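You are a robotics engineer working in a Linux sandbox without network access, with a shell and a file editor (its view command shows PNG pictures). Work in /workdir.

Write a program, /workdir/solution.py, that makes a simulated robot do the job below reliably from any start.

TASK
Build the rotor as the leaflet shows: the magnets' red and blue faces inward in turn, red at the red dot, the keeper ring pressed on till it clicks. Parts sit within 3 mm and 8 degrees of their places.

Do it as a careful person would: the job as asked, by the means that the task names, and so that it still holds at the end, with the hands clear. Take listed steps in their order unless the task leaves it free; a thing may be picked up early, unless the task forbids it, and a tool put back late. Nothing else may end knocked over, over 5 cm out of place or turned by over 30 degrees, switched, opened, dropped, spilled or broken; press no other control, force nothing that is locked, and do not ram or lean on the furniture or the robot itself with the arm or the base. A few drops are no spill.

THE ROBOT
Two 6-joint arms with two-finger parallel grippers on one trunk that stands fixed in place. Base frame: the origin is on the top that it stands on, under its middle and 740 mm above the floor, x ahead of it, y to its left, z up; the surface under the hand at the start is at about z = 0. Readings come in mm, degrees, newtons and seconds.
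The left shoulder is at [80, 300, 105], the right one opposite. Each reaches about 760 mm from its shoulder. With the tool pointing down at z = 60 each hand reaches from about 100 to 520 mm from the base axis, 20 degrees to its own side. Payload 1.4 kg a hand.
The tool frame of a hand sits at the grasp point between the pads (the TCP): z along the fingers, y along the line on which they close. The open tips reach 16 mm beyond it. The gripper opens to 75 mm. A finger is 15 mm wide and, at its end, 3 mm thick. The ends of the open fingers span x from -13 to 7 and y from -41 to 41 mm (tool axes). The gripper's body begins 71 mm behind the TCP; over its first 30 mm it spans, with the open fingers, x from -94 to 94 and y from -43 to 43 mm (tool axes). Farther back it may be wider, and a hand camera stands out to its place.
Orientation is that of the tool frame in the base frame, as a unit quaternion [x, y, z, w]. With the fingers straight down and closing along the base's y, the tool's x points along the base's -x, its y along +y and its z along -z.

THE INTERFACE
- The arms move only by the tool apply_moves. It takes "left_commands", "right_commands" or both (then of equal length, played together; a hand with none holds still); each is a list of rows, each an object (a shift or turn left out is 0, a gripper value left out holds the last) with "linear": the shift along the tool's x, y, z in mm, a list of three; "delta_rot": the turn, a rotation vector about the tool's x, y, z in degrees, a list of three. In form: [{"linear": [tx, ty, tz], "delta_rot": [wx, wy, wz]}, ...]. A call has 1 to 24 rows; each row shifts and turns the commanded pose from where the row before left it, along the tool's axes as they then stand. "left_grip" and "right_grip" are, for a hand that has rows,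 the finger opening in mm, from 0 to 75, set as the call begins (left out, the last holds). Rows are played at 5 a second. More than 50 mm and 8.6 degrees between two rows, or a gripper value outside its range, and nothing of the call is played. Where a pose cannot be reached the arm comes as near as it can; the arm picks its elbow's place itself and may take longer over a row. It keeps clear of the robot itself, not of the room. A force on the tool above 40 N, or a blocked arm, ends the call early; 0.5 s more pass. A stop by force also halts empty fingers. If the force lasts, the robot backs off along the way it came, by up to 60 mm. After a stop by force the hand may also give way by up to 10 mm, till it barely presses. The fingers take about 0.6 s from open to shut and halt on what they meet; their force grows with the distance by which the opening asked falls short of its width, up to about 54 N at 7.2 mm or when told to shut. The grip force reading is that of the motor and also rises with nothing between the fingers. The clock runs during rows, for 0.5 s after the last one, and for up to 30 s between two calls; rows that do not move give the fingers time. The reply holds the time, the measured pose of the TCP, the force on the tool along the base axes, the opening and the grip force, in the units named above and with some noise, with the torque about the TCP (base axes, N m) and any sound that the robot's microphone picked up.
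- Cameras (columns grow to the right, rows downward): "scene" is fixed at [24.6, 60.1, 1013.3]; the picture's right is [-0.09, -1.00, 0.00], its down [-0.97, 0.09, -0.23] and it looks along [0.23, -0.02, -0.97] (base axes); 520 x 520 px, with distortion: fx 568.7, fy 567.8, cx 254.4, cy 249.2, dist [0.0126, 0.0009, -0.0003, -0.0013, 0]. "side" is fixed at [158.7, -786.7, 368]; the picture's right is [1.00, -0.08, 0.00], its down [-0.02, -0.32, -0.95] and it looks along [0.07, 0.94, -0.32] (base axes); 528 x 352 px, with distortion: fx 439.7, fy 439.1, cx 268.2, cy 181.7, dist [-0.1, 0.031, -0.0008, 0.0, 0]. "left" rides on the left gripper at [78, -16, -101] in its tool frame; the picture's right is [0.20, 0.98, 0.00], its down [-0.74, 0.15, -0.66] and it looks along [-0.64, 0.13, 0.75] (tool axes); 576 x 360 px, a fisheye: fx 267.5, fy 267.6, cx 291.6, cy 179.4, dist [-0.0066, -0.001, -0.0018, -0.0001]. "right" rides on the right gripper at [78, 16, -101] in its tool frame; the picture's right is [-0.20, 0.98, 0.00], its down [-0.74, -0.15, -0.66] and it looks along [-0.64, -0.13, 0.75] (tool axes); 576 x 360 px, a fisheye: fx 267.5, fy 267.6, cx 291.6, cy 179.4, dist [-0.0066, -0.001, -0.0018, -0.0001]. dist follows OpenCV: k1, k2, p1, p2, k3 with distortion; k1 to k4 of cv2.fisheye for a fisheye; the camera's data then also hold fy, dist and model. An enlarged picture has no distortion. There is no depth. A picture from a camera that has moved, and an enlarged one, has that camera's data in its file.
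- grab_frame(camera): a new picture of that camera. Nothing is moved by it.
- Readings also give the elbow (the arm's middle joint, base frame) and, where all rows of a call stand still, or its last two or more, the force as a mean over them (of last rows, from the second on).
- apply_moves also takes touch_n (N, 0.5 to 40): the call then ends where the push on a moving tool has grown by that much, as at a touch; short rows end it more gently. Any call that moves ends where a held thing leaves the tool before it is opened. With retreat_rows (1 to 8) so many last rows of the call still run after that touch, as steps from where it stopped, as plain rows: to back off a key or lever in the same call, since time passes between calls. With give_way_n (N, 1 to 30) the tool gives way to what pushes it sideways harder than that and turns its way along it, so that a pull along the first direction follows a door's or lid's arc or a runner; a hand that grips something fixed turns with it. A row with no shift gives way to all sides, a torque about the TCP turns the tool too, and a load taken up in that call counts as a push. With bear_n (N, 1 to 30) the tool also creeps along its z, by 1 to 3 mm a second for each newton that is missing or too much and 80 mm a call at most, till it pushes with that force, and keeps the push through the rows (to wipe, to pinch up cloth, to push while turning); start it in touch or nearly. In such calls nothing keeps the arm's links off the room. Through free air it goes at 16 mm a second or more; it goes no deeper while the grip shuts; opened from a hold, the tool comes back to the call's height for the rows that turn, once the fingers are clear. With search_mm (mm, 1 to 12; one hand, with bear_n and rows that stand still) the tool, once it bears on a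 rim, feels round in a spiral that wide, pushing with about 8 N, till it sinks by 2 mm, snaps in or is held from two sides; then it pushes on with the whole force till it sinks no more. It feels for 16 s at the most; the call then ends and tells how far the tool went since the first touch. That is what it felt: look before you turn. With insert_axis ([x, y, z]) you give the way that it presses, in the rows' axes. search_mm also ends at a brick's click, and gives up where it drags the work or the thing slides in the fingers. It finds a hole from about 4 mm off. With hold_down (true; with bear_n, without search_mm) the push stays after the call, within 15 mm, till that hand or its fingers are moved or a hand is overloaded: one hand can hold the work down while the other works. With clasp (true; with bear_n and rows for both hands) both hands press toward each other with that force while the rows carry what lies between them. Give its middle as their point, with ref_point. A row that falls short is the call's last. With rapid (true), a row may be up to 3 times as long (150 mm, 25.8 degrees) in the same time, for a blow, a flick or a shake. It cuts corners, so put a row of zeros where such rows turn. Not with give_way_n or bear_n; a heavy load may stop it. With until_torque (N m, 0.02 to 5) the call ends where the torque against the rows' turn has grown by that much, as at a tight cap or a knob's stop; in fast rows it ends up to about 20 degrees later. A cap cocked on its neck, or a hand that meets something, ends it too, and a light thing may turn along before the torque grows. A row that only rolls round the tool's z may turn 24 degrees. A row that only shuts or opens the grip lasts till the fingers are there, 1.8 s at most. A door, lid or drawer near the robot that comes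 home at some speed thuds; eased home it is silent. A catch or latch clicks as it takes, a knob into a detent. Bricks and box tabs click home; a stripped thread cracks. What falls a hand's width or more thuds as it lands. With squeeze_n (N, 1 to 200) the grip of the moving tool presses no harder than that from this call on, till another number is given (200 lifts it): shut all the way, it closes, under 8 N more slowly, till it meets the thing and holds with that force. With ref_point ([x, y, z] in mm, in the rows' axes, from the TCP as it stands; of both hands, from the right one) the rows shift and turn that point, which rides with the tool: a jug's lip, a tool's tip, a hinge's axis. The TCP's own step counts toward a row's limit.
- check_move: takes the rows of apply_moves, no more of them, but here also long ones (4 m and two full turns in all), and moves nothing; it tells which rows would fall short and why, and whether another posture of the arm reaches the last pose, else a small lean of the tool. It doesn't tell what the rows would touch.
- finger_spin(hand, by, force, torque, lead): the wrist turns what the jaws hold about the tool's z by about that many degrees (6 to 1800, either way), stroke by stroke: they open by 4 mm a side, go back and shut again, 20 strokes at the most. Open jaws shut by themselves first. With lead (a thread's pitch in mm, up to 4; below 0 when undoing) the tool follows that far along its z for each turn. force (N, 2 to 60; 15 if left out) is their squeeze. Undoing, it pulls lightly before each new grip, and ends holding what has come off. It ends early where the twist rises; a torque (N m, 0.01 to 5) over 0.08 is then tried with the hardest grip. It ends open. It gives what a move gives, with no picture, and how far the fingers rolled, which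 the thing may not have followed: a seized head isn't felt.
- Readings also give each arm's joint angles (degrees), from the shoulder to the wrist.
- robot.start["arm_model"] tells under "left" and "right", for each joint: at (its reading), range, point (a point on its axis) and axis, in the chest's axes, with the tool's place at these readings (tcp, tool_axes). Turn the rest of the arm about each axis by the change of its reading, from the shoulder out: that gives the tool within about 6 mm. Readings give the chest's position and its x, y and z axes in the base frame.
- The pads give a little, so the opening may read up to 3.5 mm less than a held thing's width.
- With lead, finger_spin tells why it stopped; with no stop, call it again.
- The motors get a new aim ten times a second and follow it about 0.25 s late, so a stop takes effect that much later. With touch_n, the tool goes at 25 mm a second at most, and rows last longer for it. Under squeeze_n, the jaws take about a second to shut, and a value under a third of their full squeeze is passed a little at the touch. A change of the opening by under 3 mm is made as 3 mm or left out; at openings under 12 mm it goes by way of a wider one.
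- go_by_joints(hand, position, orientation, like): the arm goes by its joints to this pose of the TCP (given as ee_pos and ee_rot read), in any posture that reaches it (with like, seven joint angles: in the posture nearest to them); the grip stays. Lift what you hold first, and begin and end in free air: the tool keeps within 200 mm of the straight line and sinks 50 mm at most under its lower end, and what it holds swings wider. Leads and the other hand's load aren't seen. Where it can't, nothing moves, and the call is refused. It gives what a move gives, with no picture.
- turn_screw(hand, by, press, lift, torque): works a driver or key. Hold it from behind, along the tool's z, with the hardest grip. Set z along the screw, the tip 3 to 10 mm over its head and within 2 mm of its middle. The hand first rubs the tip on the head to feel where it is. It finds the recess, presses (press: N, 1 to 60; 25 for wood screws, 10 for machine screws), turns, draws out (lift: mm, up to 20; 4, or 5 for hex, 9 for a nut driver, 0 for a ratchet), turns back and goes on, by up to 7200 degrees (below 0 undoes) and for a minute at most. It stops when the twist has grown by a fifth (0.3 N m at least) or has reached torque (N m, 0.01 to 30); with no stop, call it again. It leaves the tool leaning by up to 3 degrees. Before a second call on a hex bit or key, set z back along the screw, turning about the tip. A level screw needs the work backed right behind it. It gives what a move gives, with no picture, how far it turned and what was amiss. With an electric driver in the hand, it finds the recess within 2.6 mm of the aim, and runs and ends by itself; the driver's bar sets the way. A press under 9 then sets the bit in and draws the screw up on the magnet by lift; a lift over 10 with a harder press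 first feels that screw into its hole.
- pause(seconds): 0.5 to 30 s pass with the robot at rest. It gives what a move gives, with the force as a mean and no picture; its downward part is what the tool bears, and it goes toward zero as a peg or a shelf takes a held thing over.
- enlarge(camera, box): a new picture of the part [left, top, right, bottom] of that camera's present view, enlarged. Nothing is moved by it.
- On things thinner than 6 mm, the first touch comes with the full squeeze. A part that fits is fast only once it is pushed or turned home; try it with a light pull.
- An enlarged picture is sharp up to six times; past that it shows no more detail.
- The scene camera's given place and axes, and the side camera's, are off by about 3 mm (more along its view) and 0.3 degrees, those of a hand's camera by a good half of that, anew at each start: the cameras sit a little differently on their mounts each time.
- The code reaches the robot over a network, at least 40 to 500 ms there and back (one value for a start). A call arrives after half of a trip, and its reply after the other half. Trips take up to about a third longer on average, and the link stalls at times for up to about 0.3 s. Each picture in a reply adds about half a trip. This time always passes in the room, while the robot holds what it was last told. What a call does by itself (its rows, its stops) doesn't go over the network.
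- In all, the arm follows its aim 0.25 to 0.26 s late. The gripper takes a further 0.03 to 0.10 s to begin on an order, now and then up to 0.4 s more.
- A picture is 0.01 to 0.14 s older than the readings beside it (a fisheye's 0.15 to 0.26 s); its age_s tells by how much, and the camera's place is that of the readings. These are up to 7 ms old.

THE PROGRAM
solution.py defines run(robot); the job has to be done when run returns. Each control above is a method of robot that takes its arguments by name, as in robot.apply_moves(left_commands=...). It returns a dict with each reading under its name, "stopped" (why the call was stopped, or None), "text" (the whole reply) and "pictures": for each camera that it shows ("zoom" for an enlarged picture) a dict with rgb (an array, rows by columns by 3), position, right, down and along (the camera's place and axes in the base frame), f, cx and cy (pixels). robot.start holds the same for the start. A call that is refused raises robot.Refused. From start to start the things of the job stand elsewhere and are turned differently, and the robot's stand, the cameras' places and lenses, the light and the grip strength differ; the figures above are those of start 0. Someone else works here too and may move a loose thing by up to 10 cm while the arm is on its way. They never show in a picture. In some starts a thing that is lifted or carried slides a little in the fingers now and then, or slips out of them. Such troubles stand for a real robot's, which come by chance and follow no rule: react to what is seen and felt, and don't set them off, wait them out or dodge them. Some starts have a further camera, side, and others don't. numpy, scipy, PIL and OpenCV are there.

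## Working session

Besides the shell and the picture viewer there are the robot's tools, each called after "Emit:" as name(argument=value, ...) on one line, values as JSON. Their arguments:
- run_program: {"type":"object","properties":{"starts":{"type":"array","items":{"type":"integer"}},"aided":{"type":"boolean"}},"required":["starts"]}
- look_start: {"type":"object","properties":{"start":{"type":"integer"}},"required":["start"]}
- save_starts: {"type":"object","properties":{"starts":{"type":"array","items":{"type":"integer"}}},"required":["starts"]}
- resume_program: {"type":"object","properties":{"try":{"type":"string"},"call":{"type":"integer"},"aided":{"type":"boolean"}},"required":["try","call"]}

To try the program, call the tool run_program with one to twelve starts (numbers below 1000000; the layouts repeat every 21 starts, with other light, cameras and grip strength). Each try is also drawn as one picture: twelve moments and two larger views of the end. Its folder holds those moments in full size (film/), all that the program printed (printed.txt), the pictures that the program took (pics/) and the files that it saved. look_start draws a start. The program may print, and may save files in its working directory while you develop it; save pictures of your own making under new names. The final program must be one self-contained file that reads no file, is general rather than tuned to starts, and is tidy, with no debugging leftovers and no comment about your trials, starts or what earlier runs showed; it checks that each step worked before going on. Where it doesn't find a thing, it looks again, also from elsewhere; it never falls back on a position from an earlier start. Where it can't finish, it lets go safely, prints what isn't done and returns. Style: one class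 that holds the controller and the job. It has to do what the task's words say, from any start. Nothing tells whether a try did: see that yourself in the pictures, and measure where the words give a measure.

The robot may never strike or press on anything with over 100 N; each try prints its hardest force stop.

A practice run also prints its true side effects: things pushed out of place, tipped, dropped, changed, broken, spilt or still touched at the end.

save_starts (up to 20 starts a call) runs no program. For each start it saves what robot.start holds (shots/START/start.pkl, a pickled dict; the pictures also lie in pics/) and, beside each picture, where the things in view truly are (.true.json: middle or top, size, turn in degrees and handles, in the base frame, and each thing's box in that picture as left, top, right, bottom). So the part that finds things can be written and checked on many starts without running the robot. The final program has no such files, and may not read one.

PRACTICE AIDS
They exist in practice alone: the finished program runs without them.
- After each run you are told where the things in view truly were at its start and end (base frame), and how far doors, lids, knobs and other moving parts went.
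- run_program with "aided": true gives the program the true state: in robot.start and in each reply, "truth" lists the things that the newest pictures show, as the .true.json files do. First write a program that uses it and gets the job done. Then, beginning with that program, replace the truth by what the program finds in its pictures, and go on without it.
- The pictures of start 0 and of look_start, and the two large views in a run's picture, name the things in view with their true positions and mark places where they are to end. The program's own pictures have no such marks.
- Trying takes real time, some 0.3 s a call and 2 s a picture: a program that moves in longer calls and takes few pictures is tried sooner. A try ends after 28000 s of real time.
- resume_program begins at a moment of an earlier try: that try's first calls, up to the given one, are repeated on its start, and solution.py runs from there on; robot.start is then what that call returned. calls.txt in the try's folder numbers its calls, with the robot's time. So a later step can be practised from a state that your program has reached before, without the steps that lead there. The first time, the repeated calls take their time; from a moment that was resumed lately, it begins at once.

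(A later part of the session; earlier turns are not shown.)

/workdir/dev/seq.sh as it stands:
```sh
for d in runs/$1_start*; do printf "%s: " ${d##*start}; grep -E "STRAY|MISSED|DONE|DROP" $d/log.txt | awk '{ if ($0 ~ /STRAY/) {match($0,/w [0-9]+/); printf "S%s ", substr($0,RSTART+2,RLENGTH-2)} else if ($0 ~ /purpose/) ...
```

Emit:
run_program(starts=[42,43,46,48,51,54,57,59], aided=true)

```text
start 42: the program ran to its end; ended at 1320 s after 861 calls; force stops 0; side effects: none; picture: runs/049_start42/film.png
truly, at the start (base frame, mm): steel rotor ring middle [379.0, 299.0, 15.0], turned 144.0 degrees; rotor magnet middle [235.0, 335.0, 20.0], turned -90.0 degrees; rotor magnet middle [235.0, 295.0, 20.0], turned -90.0 degrees; rotor magnet middle [235.0, 255.0, 20.0], turned 90.0 degrees; rotor magnet middle [235.0, 215.0, 20.0], turned -90.0 degrees; rotor magnet middle [235.0, 175.0, 20.0], turned 90.0 degrees; rotor magnet middle [235.0, -115.0, 20.0], turned 90.0 degrees; rotor magnet middle [235.0, -155.0, 20.0], turned 90.0 degrees; rotor magnet middle [235.0, -195.0, 20.0], turned -90.0 degrees; rotor magnet middle [235.0, -235.0, 20.0], turned 90.0 degrees; rotor magnet middle [235.0, -275.0, 20.0], turned -90.0 degrees; keeper ring middle [363.0, -204.0, 6.0], turned 174.0 degrees; leaflet middle [576.0, -59.0, 133.0], turned -98.0 degrees
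truly, at the end (base frame, mm): 
Not done: the fingers did not close on the part {0, 2, 4, 6}

start 43: the program ran to its end; ended at 759 s after 463 calls; force stops 0; side effects: none; picture: runs/049_start43/film.png
truly, at the start (base frame, mm): steel rotor ring middle [383.0, 314.0, 15.0], turned -47.0 degrees; rotor magnet middle [235.0, 385.0, 20.0], turned -90.0 degrees; rotor magnet middle [235.0, 345.0, 20.0], turned -90.0 degrees; rotor magnet middle [235.0, 305.0, 20.0], turned 90.0 degrees; rotor magnet middle [235.0, 265.0, 20.0], turned -90.0 degrees; rotor magnet middle [235.0, 225.0, 20.0], turned 90.0 degrees; rotor magnet middle [235.0, -65.0, 20.0], turned 90.0 degrees; rotor magnet middle [235.0, -105.0, 20.0], turned 90.0 degrees; rotor magnet middle [235.0, -145.0, 20.0], turned -90.0 degrees; rotor magnet middle [235.0, -185.0, 20.0], turned 90.0 degrees; rotor magnet middle [235.0, -225.0, 20.0], turned -90.0 degrees; keeper ring middle [368.0, -128.0, 6.0], turned 34.0 degrees; leaflet middle [586.0, -23.0, 133.0], turned -84.0 degrees
truly, at the end (base frame, mm): steel rotor ring middle [320.0, 80.0, 25.0], turned -92.0 degrees; rotor magnet middle [334.0, 35.0, 25.0], turned -163.0 degrees; rotor magnet middle [235.0, 345.0, 20.0], turned -90.0 degrees; rotor magnet middle [282.0, 108.0, 25.0], turned 54.0 degrees; rotor magnet middle [335.0, 125.0, 25.0], turned -18.0 degrees; rotor magnet middle [368.0, 80.0, 25.0], turned 90.0 degrees; rotor magnet middle [235.0, -65.0, 20.0], turned 90.0 degrees; rotor magnet middle [235.0, -105.0, 20.0], turned 90.0 degrees; rotor magnet middle [235.0, -145.0, 20.0], turned -90.0 degrees; rotor magnet middle [235.0, -185.0, 20.0], turned 90.0 degrees; rotor magnet middle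 [281.0, 55.0, 32.0], turned 126.0 degrees; keeper ring middle [368.0, -128.0, 6.0], turned 34.0 degrees; long axle middle [235.0, -915.0, 101.0], turned -90.0 degrees; planet carrier middle [-5.0, -880.0, 19.0], turned -90.0 degrees
Fitted.

start 46: the program ran to its end; ended at 1050 s after 638 calls; force stops 1, the hardest at 45 N; side effects: none; picture: runs/049_start46/film.png
truly, at the start (base frame, mm): steel rotor ring middle [405.0, 173.0, 15.0], turned 76.0 degrees; rotor magnet middle [235.0, 285.0, 20.0], turned -90.0 degrees; rotor magnet middle [235.0, 245.0, 20.0], turned -90.0 degrees; rotor magnet middle [235.0, 205.0, 20.0], turned 90.0 degrees; rotor magnet middle [235.0, 165.0, 20.0], turned -90.0 degrees; rotor magnet middle [235.0, 125.0, 20.0], turned 90.0 degrees; rotor magnet middle [235.0, -165.0, 20.0], turned 90.0 degrees; rotor magnet middle [235.0, -205.0, 20.0], turned 90.0 degrees; rotor magnet middle [235.0, -245.0, 20.0], turned -90.0 degrees; rotor magnet middle [235.0, -285.0, 20.0], turned 90.0 degrees; rotor magnet middle [235.0, -325.0, 20.0], turned -90.0 degrees; keeper ring middle [383.0, -213.0, 6.0], turned 154.0 degrees; leaflet middle [627.0, -52.0, 133.0], turned -82.0 degrees
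truly, at the end (base frame, mm): 
Fitted.

start 48: the program ran to its end; ended at 880 s after 603 calls; force stops 0; side effects: none; picture: runs/049_start48/film.png
truly, at the start (base frame, mm): steel rotor ring middle [414.0, 278.0, 15.0], turned -96.0 degrees; rotor magnet middle [235.0, 385.0, 20.0], turned -90.0 degrees; rotor magnet middle [235.0, 345.0, 20.0], turned -90.0 degrees; rotor magnet middle [235.0, 305.0, 20.0], turned 90.0 degrees; rotor magnet middle [235.0, 265.0, 20.0], turned -90.0 degrees; rotor magnet middle [235.0, 225.0, 20.0], turned 90.0 degrees; rotor magnet middle [235.0, -65.0, 20.0], turned 90.0 degrees; rotor magnet middle [235.0, -105.0, 20.0], turned 90.0 degrees; rotor magnet middle [235.0, -145.0, 20.0], turned -90.0 degrees; rotor magnet middle [235.0, -185.0, 20.0], turned 90.0 degrees; rotor magnet middle [235.0, -225.0, 20.0], turned -90.0 degrees; keeper ring middle [459.0, -154.0, 6.0], turned -60.0 degrees; leaflet middle [644.0, 189.0, 133.0], turned -89.0 degrees
truly, at the end (base frame, mm): 
Fitted.

start 51: the program ran to its end; ended at 882 s after 618 calls; force stops 0; side effects: none; picture: runs/049_start51/film.png
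truly, at the start (base frame, mm): steel rotor ring middle [366.0, 214.0, 15.0], turned 46.0 degrees; rotor magnet middle [235.0, 335.0, 20.0], turned -90.0 degrees; rotor magnet middle [235.0, 295.0, 20.0], turned -90.0 degrees; rotor magnet middle [235.0, 255.0, 20.0], turned 90.0 degrees; rotor magnet middle [235.0, 215.0, 20.0], turned -90.0 degrees; rotor magnet middle [235.0, 175.0, 20.0], turned 90.0 degrees; rotor magnet middle [235.0, -115.0, 20.0], turned 90.0 degrees; rotor magnet middle [235.0, -155.0, 20.0], turned 90.0 degrees; rotor magnet middle [235.0, -195.0, 20.0], turned -90.0 degrees; rotor magnet middle [235.0, -235.0, 20.0], turned 90.0 degrees; rotor magnet middle [235.0, -275.0, 20.0], turned -90.0 degrees; keeper ring middle [405.0, -187.0, 6.0], turned -60.0 degrees; leaflet middle [615.0, -102.0, 133.0], turned -91.0 degrees
truly, at the end (base frame, mm): 
Fitted.

start 54: the program ran to its end; ended at 940 s after 591 calls; force stops 0; side effects: none; picture: runs/049_start54/film.png
truly, at the start (base frame, mm): steel rotor ring middle [357.0, 422.0, 15.0], turned 172.0 degrees; rotor magnet middle [235.0, 435.0, 20.0], turned -90.0 degrees; rotor magnet middle [235.0, 395.0, 20.0], turned -90.0 degrees; rotor magnet middle [235.0, 355.0, 20.0], turned 90.0 degrees; rotor magnet middle [235.0, 315.0, 20.0], turned -90.0 degrees; rotor magnet middle [235.0, 275.0, 20.0], turned 90.0 degrees; rotor magnet middle [235.0, -15.0, 20.0], turned 90.0 degrees; rotor magnet middle [235.0, -55.0, 20.0], turned 90.0 degrees; rotor magnet middle [235.0, -95.0, 20.0], turned -90.0 degrees; rotor magnet middle [235.0, -135.0, 20.0], turned 90.0 degrees; rotor magnet middle [235.0, -175.0, 20.0], turned -90.0 degrees; keeper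 ring middle [356.0, -85.0, 6.0], turned -46.0 degrees; leaflet middle [618.0, 14.0, 133.0], turned -90.0 degrees
truly, at the end (base frame, mm): steel rotor ring middle [320.0, 130.0, 25.0], turned 121.0 degrees; rotor magnet middle [335.0, 85.0, 25.0], turned 18.0 degrees; rotor magnet middle [235.0, 395.0, 20.0], turned -90.0 degrees; rotor magnet middle [281.0, 158.0, 25.0], turned 53.0 degrees; rotor magnet middle [334.0, 175.0, 25.0], turned -19.0 degrees; rotor magnet middle [367.0, 130.0, 25.0], turned -90.0 degrees; rotor magnet middle [235.0, -15.0, 20.0], turned 90.0 degrees; rotor magnet middle [235.0, -55.0, 20.0], turned 90.0 degrees; rotor magnet middle [235.0, -95.0, 20.0], turned -90.0 degrees; rotor magnet middle [235.0, -135.0, 20.0], turned 90.0 degrees; rotor magnet middle [281.0, 102.0, 25.0], turned 126.0 degrees; keeper ring middle [357.0, -180.0, 6.0], turned -49.0 degrees; long axle middle [235.0, -865.0, 101.0], turned -90.0 degrees; planet carrier middle [-5.0, -830.0, 19.0], turned -90.0 degrees; rotor bell middle [235.0, -950.0, 34.0], turned -90.0 degrees
Fitted.

start 57: the program ran to its end; ended at 872 s after 485 calls; force stops 0; side effects: none; picture: runs/049_start57/film.png
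truly, at the start (base frame, mm): steel rotor ring middle [399.0, 268.0, 15.0], turned -145.0 degrees; rotor magnet middle [235.0, 335.0, 20.0], turned -90.0 degrees; rotor magnet middle [235.0, 295.0, 20.0], turned -90.0 degrees; rotor magnet middle [235.0, 255.0, 20.0], turned 90.0 degrees; rotor magnet middle [235.0, 215.0, 20.0], turned -90.0 degrees; rotor magnet middle [235.0, 175.0, 20.0], turned 90.0 degrees; rotor magnet middle [235.0, -115.0, 20.0], turned 90.0 degrees; rotor magnet middle [235.0, -155.0, 20.0], turned 90.0 degrees; rotor magnet middle [235.0, -195.0, 20.0], turned -90.0 degrees; rotor magnet middle [235.0, -235.0, 20.0], turned 90.0 degrees; rotor magnet middle [235.0, -275.0, 20.0], turned -90.0 degrees; keeper ring middle [393.0, -158.0, 6.0], turned -50.0 degrees; leaflet middle [628.0, -1.0, 133.0], turned -84.0 degrees
truly, at the end (base frame, mm): steel rotor ring middle [320.0, 30.0, 25.0], turned 179.0 degrees; rotor magnet middle [235.0, 335.0, 20.0], turned -90.0 degrees; rotor magnet middle [235.0, 295.0, 20.0], turned -90.0 degrees; rotor magnet middle [335.0, 75.0, 25.0], turned -18.0 degrees; rotor magnet middle [367.0, 30.0, 25.0], turned -89.0 degrees; rotor magnet middle [282.0, 58.0, 25.0], turned -126.0 degrees; rotor magnet middle [235.0, -115.0, 20.0], turned 90.0 degrees; rotor magnet middle [235.0, -155.0, 20.0], turned 90.0 degrees; rotor magnet middle [235.0, -195.0, 20.0], turned -90.0 degrees; rotor magnet middle [281.0, 2.0, 25.0], turned 126.0 degrees; rotor magnet middle [335.0, -15.0, 25.0], turned -162.0 degrees; keeper ring middle [393.0, -158.0, 6.0], turned -50.0 degrees; long axle middle [235.0, -965.0, 101.0], turned -90.0 degrees
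Fitted.

start 59: the program ran to its end; ended at 1002 s after 577 calls; force stops 0; side effects: none; picture: runs/049_start59/film.png
truly, at the start (base frame, mm): steel rotor ring middle [404.0, 231.0, 15.0], turned 33.0 degrees; rotor magnet middle [235.0, 335.0, 20.0], turned -90.0 degrees; rotor magnet middle [235.0, 295.0, 20.0], turned -90.0 degrees; rotor magnet middle [235.0, 255.0, 20.0], turned 90.0 degrees; rotor magnet middle [235.0, 215.0, 20.0], turned -90.0 degrees; rotor magnet middle [235.0, 175.0, 20.0], turned 90.0 degrees; rotor magnet middle [235.0, -115.0, 20.0], turned 90.0 degrees; rotor magnet middle [235.0, -155.0, 20.0], turned 90.0 degrees; rotor magnet middle [235.0, -195.0, 20.0], turned -90.0 degrees; rotor magnet middle [235.0, -235.0, 20.0], turned 90.0 degrees; rotor magnet middle [235.0, -275.0, 20.0], turned -90.0 degrees; keeper ring middle [388.0, -226.0, 6.0], turned 26.0 degrees; leaflet middle [651.0, -15.0, 133.0], turned -97.0 degrees
truly, at the end (base frame, mm): steel rotor ring middle [320.0, 30.0, 25.0], turned 2.0 degrees; rotor magnet middle [235.0, 335.0, 20.0], turned -90.0 degrees; rotor magnet middle [235.0, 295.0, 20.0], turned -90.0 degrees; rotor magnet middle [334.0, 75.0, 25.0], turned -18.0 degrees; rotor magnet middle [367.0, 30.0, 25.0], turned -90.0 degrees; rotor magnet middle [282.0, 58.0, 25.0], turned 53.0 degrees; rotor magnet middle [235.0, -115.0, 20.0], turned 90.0 degrees; rotor magnet middle [235.0, -155.0, 20.0], turned 90.0 degrees; rotor magnet middle [235.0, -195.0, 20.0], turned -90.0 degrees; rotor magnet middle [334.0, -15.0, 25.0], turned -162.0 degrees; rotor magnet middle [281.0, 2.0, 25.0], turned -54.0 degrees; keeper ring middle [388.0, -226.0, 6.0], turned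 26.0 degrees; long axle middle [235.0, -965.0, 101.0], turned -90.0 degrees
Fitted.
```

```bash
cd /workdir && bash dev/seq.sh 049
```

```text
42: | | | S24 S24 S5 | S24 S24 M S24 S24 M S5 M S5 M S5 M 
43: S5 S24 S24 S5 | | | | S30 M S24 S5 | 
46: | | S5 S24 S5 | M S24 S24 S5 | S24 S24 S5 | 
48: S5 S24 S24 S5 | | | S24 S24 S5 | S24 S24 S5 | 
51: S5 S24 S24 S5 | | | S24 S24 S5 | S24 M S24 S24 S5 | 
54: | | | S5 M S30 S24 M S24 S24 S5 | S24 S24 S5 | 
57: | | S5 S24 S5 | S30 M S5 | S24 S24 S5 | 
59: | | S24 S24 S5 | S24 S24 S5 | S24 S24 S5 | 
```

```bash
cd /workdir && echo 43; grep -A22 "DROP late" runs/049_start43/log.txt | head -24 | cut -c1-170; echo 42; grep -E "STRAY|seek|TRUTH stray rotor|MISSED|DONE|DROP" runs/049_start42/log.txt | cut -c1-180 | tail -42; echo 46; grep -B8 -A2 "passed its limit" runs/049_start46/log.txt | cut -c1-180;  grep -E "MISSED|DROP" runs/049_start46/log.txt
```

```text
43
[  486 p91] DROP late [3.3 0.5 8.6]
[  488 p91]   mv r 2 tip [279.6  53.9  74.8] tilt [-0.3 -0.3] yaw -54.3 w 3.90 F [-1.4, -2.3, -1.4] 
[  490 p91]   mv r 2 tip [279.7  53.4  75.7] tilt [-0.4 -0.2] yaw -53.9 w 12.90 F [-3.2, -2.2, -1.1] 
[  490 p91] MISSED dropped on purpose
[  490 p91] STATE missed 309
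[  491 p91]   mv r 4 tip [280.1  53.3  75.7] tilt [-0.4 -0.2] yaw -54.0 w 24.90 F [-2.8, -0.7, -0.7] 
[  497 p91]   mv r 29 tip [ 238.5 -186.8   65.6] tilt [ 0.2 -0.4] yaw 69.6 w 29.90 F [0.4, 1.1, 0.2] 
[  499 p91]   mv r 5 tip [ 232.7 -226.7   61.2] tilt [-0.  -0.6] yaw 90.0 w 29.90 F [0.0, 1.1, 0.0] 
[  499 p92] fit [-1.  -0.7  0.  -0.2  0.1 -0.1] q 1.00 n 197
[  499 p92] register [ 1.   0.7 -0. ] [ 0.2 -0.1  0.1]
[  499 p93] fit [ 0.1  0.1 -0.3 -0.1  0.1  0.1] q 0.24 n 34
[  499 p93] pocket 0 0.00 0.24 [ 2.2  1.6 -0.3]
[  501 p93]   mv r 3 tip [ 233.9 -225.6   73. ] tilt [ 0.6 -1. ] yaw 90.1 w 29.90 F [-0.2, 0.9, -1.2] 
[  506 p93]   mv r 30 tip [268.3   3.2  71.2] tilt [0.1 0.3] yaw -29.5 w 29.90 F [-3.0, -3.8, -1.2] 
[  508 p93]   mv r 6 tip [275.4  54.1  72.8] tilt [0.1 0.3] yaw -54.3 w 29.90 F [-2.0, -3.5, -1.5] 
[  509 p93]   mv r 2 tip [275.4  54.2  72.9] tilt [0.1 0.3] yaw -54.3 w 29.90 F [-1.8, -3.1, -0.9] 
[  509 p94] fit [-0.2  0.   0.  -0.1 -0.1  0. ] q 1.00 n 188
[  509 p94] register [ 0.2 -0.  -0. ] [ 0.1  0.1 -0. ]
[  509 p95] fit [-0.   0.1 -0.1 -0.1  0.1 -0.2] q 0.79 n 34
[  509 p95] pocket 0 0.00 0.79 [ 1.2 -1.4 -0.1]
[  509 p95] DONE 6
[  516 p95]   mv r 34 tip [ 256.8 -368.2  116.7] tilt [-0.2  0.9] yaw -47.4 w 29.90 F [-2.8, 1.5, -2.6] 
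[  519 p95]   mv r 10 tip [ 248.1 -522.   134.6] tilt [-0.3  0.8] yaw -44.8 w 29.90 F [-2.3, 3.9, -3.4] 
--
42
[  447 p86]    TRUTH stray rotor m [318.0, -333.0, 3.0] yaw 135.00 tilt 90 [0.0, 5.0]
[  447 p86] STRAY at [ 324.  -323.4    2.5] [-100.   -0.    0.] w 24.00 tool [ 318.3 -329.     1.4] -135.76 38.00 put [ 290.9 -322.1   20. ] 0.00 52.00
[  459 p87] seek 0.72 [ 326.3 -321.6   -2.6] [-99.5  -5.6   8. ]
[  519 p89] seek 0.60 [ 296.5 -316.2   12.4] [-11.9  99.3  -2.4] 0.74 [ 297.6 -319.6    9.9] [ -0.2  -2.1 100. ]
[  524 p90] seek 0.72 [ 294.6 -318.7   12.4] [-8.8 99.2  9.2] 0.89 [ 295.4 -320.9    9.7] [ -0.6  -1.8 100. ]
[  524 p91]    TRUTH stray rotor m [291.0, -329.0, 15.0] yaw -90.00 tilt 180 [0.0, 30.0]
[  524 p91] STRAY at [ 295.4 -320.9   15. ] [ -0.  -0. 100.] w 5.00 tool [ 295.4 -320.9   23.5] 89.24 0.00 put
[  530 p92] seek 1.00 [ 295.7 -322.    14.2] [ -0.8  -1.5 100. ]
[  566 p101] DONE 6
[  592 p105] DROP late [-5.6  1.1  4.6]
[  596 p105] MISSED dropped on purpose
[  630 p115] seek 0.61 [348.4  13.1  34.1] [89.2 23.  38.8] 1.00 [348.8  14.2  35. ] [86.7  0.5 49.9]
[  630 p116]    TRUTH stray rotor m [350.0, 8.0, 35.0] yaw 51.00 tilt 120 [26.0, 45.0]
[  630 p116] STRAY at [348.8  14.2  35. ] [86.7  0.5 49.9] w 24.00 tool [351.2  12.3  37.5] 140.21 7.00 put [ 323.6 -360.3   12.2] 44.83 7.00
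[  646 p118] seek 1.00 [347.7  13.9  34.9] [86.3 -0.3 50.5]
[  698 p120] seek 0.92 [ 325.6 -358.9   -0.8] [99.9  5.4  0.6] 0.98 [ 325.6 -358.9   -0.8] [99.8  5.3  2.6]
[  698 p121]    TRUTH stray rotor m [315.0, -368.0, 3.0] yaw -44.00 tilt 90 [0.0, 5.0]
[  698 p121] STRAY at [ 325.6 -358.9    2.5] [100.   0.   0.] w 24.00 tool [ 320.1 -364.6    1.4] -133.85 38.00 put [ 290.9 -322.1   20. ] 0.00 52.00
[  711 p122] seek 0.88 [ 328.4 -360.2   -0.3] [100.    1.4   2.4]
[  733 p122] MISSED the hand meets something on its way down
[  787 p131] seek 0.89 [ 320.1 -357.6   -0.4] [99.8  5.6  1.6] 0.97 [ 320.2 -357.6   -0.5] [99.8  5.4  3.8]
[  787 p132]    TRUTH stray rotor m [314.0, -366.0, 3.0] yaw -46.00 tilt 90 [0.0, 5.0]
[  787 p132] STRAY at [ 320.2 -357.6    2.5] [100.   0.   0.] w 24.00 tool [ 314.4 -363.1    1.4] -136.65 38.00 put [ 290.9 -322.1   20. ] 0.00 52.00
[  799 p133] seek 0.91 [ 323.2 -356.1   -2. ] [99.6  3.6  8.2]
[  896 p140] seek 0.55 [ 275.  -317.2   11.2] [86.6  8.1 49.3] 0.55 [ 278.3 -317.8    9.7] [ 85.6  -4.7 -51.5]
[  910 p142] seek 0.54 [ 277.7 -317.7   10. ] [ 85.6  -5.8 -51.4] 0.55 [ 275.  -317.2   11.3] [86.6  8.2 49.4]
[  924 p144] seek 0.54 [ 278.2 -317.9    9.7] [ 85.5  -5.3 -51.6] 0.55 [ 275.  -317.2   11.2] [86.6  8.2 49.3]
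[  924 p145] STRAY at [ 275.  -317.2   11.2] [86.6  8.1 49.3] w 24.00 tool [ 283.2 -321.3   12.8] -12.15 0.00 put [ 359.  -330.8   12.1] -92.63 0.00
[  947 p147] seek 0.55 [ 275.2 -317.4   11.2] [86.4  7.4 49.8]
[  958 p147] MISSED the fingers did not close on the part
[ 1041 p160] seek 0.73 [ 297.5 -314.8   12.9] [15.7 -1.8 98.7] 0.90 [ 300.9 -315.5   12.4] [  0.3  -1.  100. ]
[ 1041 p161] STRAY at [ 300.9 -315.5   15. ] [  0.  -0. 100.] w 5.00 tool [ 300.9 -315.5   23.5] 95.24 7.00 put
[ 1059 p162] seek 0.97 [ 300.9 -316.    14.8] [  0.3  -0.9 100. ]
[ 1076 p162] MISSED the fingers did not close on the part
[ 1159 p175] seek 0.97 [ 301.8 -316.7   14.5] [  0.   -0.6 100. ] 0.97 [ 301.7 -316.6   14.5] [ -1.3   0.3 100. ]
[ 1159 p176] STRAY at [ 301.8 -316.7   15. ] [  0.  -0. 100.] w 5.00 tool [ 301.8 -316.7   23.5] 94.46 7.00 put
[ 1175 p177] seek 0.97 [ 301.3 -316.5   14.4] [ -0.4  -0.4 100. ]
[ 1192 p177] MISSED the fingers did not close on the part
[ 1272 p190] seek 0.97 [ 301.2 -316.6   14.3] [ -2.    0.3 100. ] 0.98 [ 301.4 -316.7   14.3] [  0.1  -0.6 100. ]
[ 1272 p191] STRAY at [ 301.4 -316.7   15. ] [  0.  -0. 100.] w 5.00 tool [ 301.4 -316.7   23.5] 94.92 7.00 put
[ 1288 p192] seek 0.97 [ 302.1 -316.9   15.5] [ -0.3  -0.4 100. ]
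[ 1305 p192] MISSED the fingers did not close on the part
46
[  481 p90]   mv r 4 tip [ 242.1 -291.9   17.9] tilt [ 3.9 -0.3] yaw 90.0 w 23.90 F [-0.4, -0.9, -0.7] 
[  481 p90] try r 3 [ -1.2  -3.3 -24.2] bias [ 2.5  0.7 -2.5  2.5  2.5  2.5] fr [5.4 9.1 8.1 9.9 9.9 8.1]
[  483 p90]   mv r 4 tip [ 241.9 -291.3   19. ] tilt [ 3.6 -0.2] yaw 90.0 w 23.90 F [0.1, -0.6, -1.0] 
[  483 p90] try r 4 [ -1.3  -2.5 -23.1] bias [ 2.5  0.7 -2.5  2.5  2.5  2.5] fr [5.4 9.2 8.1 9.9 9.9 8.1]
[  484 p90]   mv r 4 tip [ 243.3 -290.4    6.2] tilt [ 3.4 -0.3] yaw 89.8 w 23.90 F [-0.4, -1.0, -0.3] 
[  486 p90]   mv r 6 tip [ 243.2 -290.2    6.1] tilt [ 3.4 -0.3] yaw 89.9 w 16.10 F [-1.1, -1.5, -0.3] 
[  486 p90] MISSED the fingers did not close on the part
[  486 p90] STATE missed 309
[  488 p90]   mv r 2 tip [ 243.2 -291.8    6.7] tilt [ 7.  -0.9] yaw 90.2 w 16.10 F [2.8, 0.4, 4.9] stopped in row 2 (right hand): the force on the tool passed its limit at 45 N (t
[  490 p90]   mv r 4 tip [ 246.8 -291.4    6.7] tilt [ 7.1 -1.5] yaw 90.5 w 27.90 F [0.0, -0.2, 2.1] 
[  492 p90]   mv r 8 tip [ 244.7 -290.6   72.1] tilt [ 6.9 -1. ] yaw 90.5 w 27.90 F [-0.1, 0.4, -2.5] 
[   94 p18] DROP 17.61
[   97 p18] MISSED dropped on purpose
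[  191 p39] DROP 28.00
[  194 p39] MISSED dropped on purpose
[  253 p57] DROP 34.27
[  257 p57] MISSED dropped on purpose
[  486 p90] MISSED the fingers did not close on the part
[  515 p96] DROP late [-4.9 -5.4  3. ]
[  519 p96] MISSED dropped on purpose
[  764 p132] DROP late [ 5.2 -4.7  3. ]
[  768 p132] MISSED dropped on purpose
```

```bash
cd /workdir && awk -F'[][ ]+' '$2>=395 && $2<=481' runs/049_start46/log.txt | grep -E "mv r|try r|DONE|register" | cut -c1-330 | tail -30; echo; awk -F'[][ ]+' '$2>=712 && $2<=760' runs/049_start42/log.txt | grep -E "mv r|try r|DONE|register|MISS" | cut -c1-300
```

```text
[  417 p78] register [-2.6  3.   0.2] [-0. -0.  0.]
[  431 p80] register [-0.2  0.3  0.3] [ 0.1 -0.1  0.1]
[  434 p82] register [-1.8 -1.1 -0.3] [ 0.1  0.1 -0.4]
[  437 p84] register [-0.2  0.5 -0.3] [0.1 0.1 0. ]
[  442 p85] register [0.5 0.4 0.7] [-0.1 -0.1  0.1]
[  444 p86] register [0.2 0.5 0.1] [-0.   0.   0.2]
[  450 p87] register [-0.1 -0.6 -1. ] [-0.   0.2 -0.2]
[  450 p88] DONE 4
[  464 p88]   mv r 25 tip [ 240.1 -297.2   40.9] tilt [ 6.7 -1.5] yaw 90.3 w 23.90 F [2.4, 1.2, 0.5] 
[  465 p88]   mv r 1 tip [ 239.9 -297.2   40.9] tilt [ 6.6 -1.6] yaw 90.5 w 23.90 F [1.5, 0.0, 1.2] 
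[  465 p89] register [-1.3 -1.9 -1.3] [-0.2  0.4 -0.1]
[  467 p89]   mv r 5 tip [ 238.2 -295.8   14.3] tilt [5.1 0.9] yaw 90.0 w 23.60 F [-4.2, -1.1, 4.2] 
[  467 p89] try r 0 [ -4.8  -7.4 -30.8] bias [ 0.3 -0.1 -0.3  0.3  0.3  0.3] fr [ 5.4 15.8  8.1  9.9  9.9  8.1]
[  469 p89]   mv r 5 tip [ 239.5 -292.1   18.5] tilt [ 6.5 -1.4] yaw 89.9 w 23.90 F [-0.7, 0.1, -2.1] 
[  469 p89] try r 1 [ -4.1  -4.2 -26.6] bias [ 0.6  0.2 -0.6  0.6  0.6  0.6] fr [ 5.4 13.9  8.1  9.9  9.9  8.1]
[  471 p89]   mv r 5 tip [ 240.4 -292.    12.3] tilt [5.4 0.3] yaw 90.0 w 23.90 F [0.0, -1.0, -1.4] 
[  471 p89] try r 2 [ -2.7  -3.8 -32.8] bias [ 0.9  0.1 -0.9  0.9  0.9  0.9] fr [ 5.4 13.2  8.1  9.9  9.9  8.1]
[  472 p89]   mv r 5 tip [ 243.2 -291.9   21.1] tilt [ 6.1 -1.9] yaw 89.7 w 23.90 F [1.1, -1.1, -1.9] 
[  472 p89] try r 3 [ -0.5  -3.8 -24. ] bias [ 1.2  0.4 -1.2  1.2  1.2  1.2] fr [ 5.4 11.2  8.1  9.9  9.9  8.1]
[  474 p89]   mv r 5 tip [ 240.2 -291.4   15.4] tilt [ 5. -0.] yaw 90.1 w 23.90 F [0.6, -1.4, -0.9] 
[  474 p89] try r 4 [ -3.   -3.  -29.7] bias [ 1.5  0.5 -1.5  1.5  1.5  1.5] fr [ 5.4 11.6  8.1  9.9  9.9  8.1]
[  474 p90] register [ 0.8 -0.7  1.5] [-0.1 -0.1  0. ]
[  476 p90]   mv r 4 tip [ 240.4 -291.4   12.4] tilt [4.6 0.5] yaw 89.9 w 23.90 F [-0.6, -0.6, -2.2] 
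[  476 p90] try r 0 [ -2.6  -2.9 -29.6] bias [ 1.8  0.3 -1.8  1.8  1.8  1.8] fr [ 5.4 10.4  8.1  9.9  9.9  8.1]
[  478 p90]   mv r 4 tip [ 242.4 -292.6   20.4] tilt [ 5.1 -1.7] yaw 89.7 w 23.90 F [0.8, -0.6, -1.1] 
[  478 p90] try r 1 [ -1.2  -4.2 -21.7] bias [ 2.1  0.6 -2.1  2.1  2.1  2.1] fr [5.4 8.4 8.1 9.9 9.9 8.1]
[  480 p90]   mv r 4 tip [ 240.7 -291.7   16.4] tilt [ 4.1 -0.1] yaw 90.1 w 23.90 F [0.1, -0.3, -0.6] 
[  480 p90] try r 2 [ -2.4  -3.1 -25.7] bias [ 2.4  0.7 -2.4  2.4  2.4  2.4] fr [5.4 8.8 8.1 9.9 9.9 8.1]
[  481 p90]   mv r 4 tip [ 242.1 -291.9   17.9] tilt [ 3.9 -0.3] yaw 90.0 w 23.90 F [-0.4, -0.9, -0.7] 
[  481 p90] try r 3 [ -1.2  -3.3 -24.2] bias [ 2.5  0.7 -2.5  2.5  2.5  2.5] fr [5.4 9.1 8.1 9.9 9.9 8.1]

[  713 p122]   mv r 2 tip [ 321.4 -366.2   19.5] tilt [ 27.3 -26.2] yaw -134.1 w 34.70 F [-0.2, -1.9, -0.6] 
[  713 p122] try r 0 [ 1.3 -1.5 -0.9] bias [ 0.1 -0.5  0.  -0.1 -0.   0.1] fr [2.7 6.5 5.1 3.6 5.4 2.3]
[  714 p122]   mv r 2 tip [ 320.8 -365.5   22.7] tilt [ 27.  -26.8] yaw -133.5 w 34.70 F [0.8, -2.7, -0.7] 
[  714 p122] try r 1 [ 0.6 -0.7  2.3] bias [ 0.1 -0.3 -0.   0.   0.   0.1] fr [2.7 4.9 4.7 4.1 5.3 2.7]
[  715 p122]   mv r 2 tip [ 320.3 -364.7   21.2] tilt [ 27.2 -26.6] yaw -133.6 w 34.70 F [-1.4, 0.8, 0.9] 
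[  715 p122] try r 2 [ 0.1 -0.   0.8] bias [ 0.1 -0.2 -0.1  0.1  0.   0. ] fr [2.7 5.7 5.1 4.6 5.4 2.9]
[  718 p122]   mv r 6 tip [ 319.7 -365.     7.1] tilt [ 27.3 -26.4] yaw -133.7 w 34.70 F [-1.8, -1.8, 10.2] 
[  720 p122]   mv r 6 tip [ 318.7 -363.6    6.3] tilt [ 27.4 -26.1] yaw -134.7 w 22.80 F [-0.8, -1.3, 6.2] 
[  723 p122]   mv r 11 tip [ 318.3 -363.3   74.6] tilt [ 27.3 -26.3] yaw -134.8 w 22.80 F [-0.2, 0.6, -1.6] 
[  729 p122]   mv r 34 tip [ 297.  -334.4   75.1] tilt [  0.9 -40. ] yaw -41.7 w 22.80 F [-0.1, -1.4, 1.4] 
[  731 p122]   mv r 10 tip [ 294.1 -326.7   78.7] tilt [ -1.7 -47.7] yaw -19.2 w 22.80 F [-0.9, -1.8, 1.9]  !!right hand out of reach, approached as far as the arm can: row 7 (row 7: the arm would meet the robot's body; short by 2.0 mm and 4.0 degrees)
[  733 p122]   mv r 5 tip [ 294.7 -326.    79.9] tilt [ -1.7 -48.1] yaw -18.6 w 22.80 F [1.2, 0.0, 1.6]  !!right hand out of reach, approached as far as the arm can: row 1 (row 1: the arm would meet the robot's body; short by 6.0 mm and 3.0 degrees)
[  733 p122] try r 0 [ 4.6 -4.1 36.8] bias [ 0.4 -0.5  0.2 -0.2  0.3 -0.3] fr [4.7 7.7 7.1 6.6 7.4 4.9]
[  733 p122] MISSED the hand meets something on its way down
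[  740 p122]   mv r 31 tip [ 313.  -355.8   74.2] tilt [ 21.6 -25.2] yaw -103.1 w 22.80 F [-1.6, 2.5, -2.5] 
[  742 p122]   mv r 7 tip [ 318.4 -363.4   73.9] tilt [ 26.8 -25.6] yaw -134.0 w 22.80 F [-1.2, 1.9, -1.0] 
[  745 p122]   mv r 6 tip [ 317.2 -362.2   25.4] tilt [ 27.2 -25.7] yaw -133.8 w 22.80 F [0.6, -0.7, 0.7] 
[  745 p122] try r 0 [-1.3  1.5 -2.8] bias [ 0.3 -0.5  0.  -0.1  0.2 -0.1] fr [5.1 7.6 6.2 5.5 8.2 4.4]
[  746 p122]   mv r 2 tip [ 317.5 -361.9   27.7] tilt [ 27.5 -25.7] yaw -134.9 w 22.80 F [0.8, 0.6, -1.3] 
[  746 p122] try r 1 [-1.1  1.7 -0.6] bias [ 0.3 -0.5  0.  -0.2  0.1 -0.2] fr [5.4 7.6 6.4 4.9 8.7 4.1]
[  747 p122]   mv r 2 tip [ 320.1 -365.2   29.1] tilt [ 27.2 -26.5] yaw -133.8 w 22.80 F [-0.1, 1.0, 0.3] 
[  747 p122] try r 2 [ 1.3 -1.5  0.9] bias [ 0.3 -0.5  0.1 -0.1  0.2 -0. ] fr [5.2 7.6 6.1 4.2 8.4 3.3]
[  748 p122]   mv r 2 tip [ 316.5 -361.8   24.9] tilt [ 27.1 -25.3] yaw -134.7 w 22.80 F [0.5, -3.0, 0.6] 
[  748 p122] try r 3 [-2.   1.9 -3.2] bias [ 0.2 -0.5 -0.1  0.  -0.1 -0.1] fr [4.9 7.5 5.1 4.7 6.9 3. ]
[  750 p122]   mv r 2 tip [ 317.4 -362.2   27.3] tilt [ 27.5 -26. ] yaw -134.6 w 22.80 F [0.8, 1.0, -1.4] 
[  750 p122] try r 4 [-1.3  1.4 -1. ] bias [ 0.2 -0.4 -0.2  0.  -0.1 -0. ] fr [4.9 7.6 5.9 4.9 6.9 2.6]
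[  753 p122]   mv r 9 tip [ 318.9 -363.     6.4] tilt [ 27.5 -26. ] yaw -134.6 w 22.80 F [-0.7, -1.3, 2.6] 
[  755 p122]   mv r 4 tip [ 320.9 -364.9    7.5] tilt [ 27.2 -26.5] yaw -134.0 w 34.70 F [0.4, -0.4, 3.8] 
[  757 p122]   mv r 8 tip [ 321.9 -365.1   77.7] tilt [ 26.5 -27. ] yaw -133.0 w 34.70 F [-0.6, 0.1, -1.9] 
```

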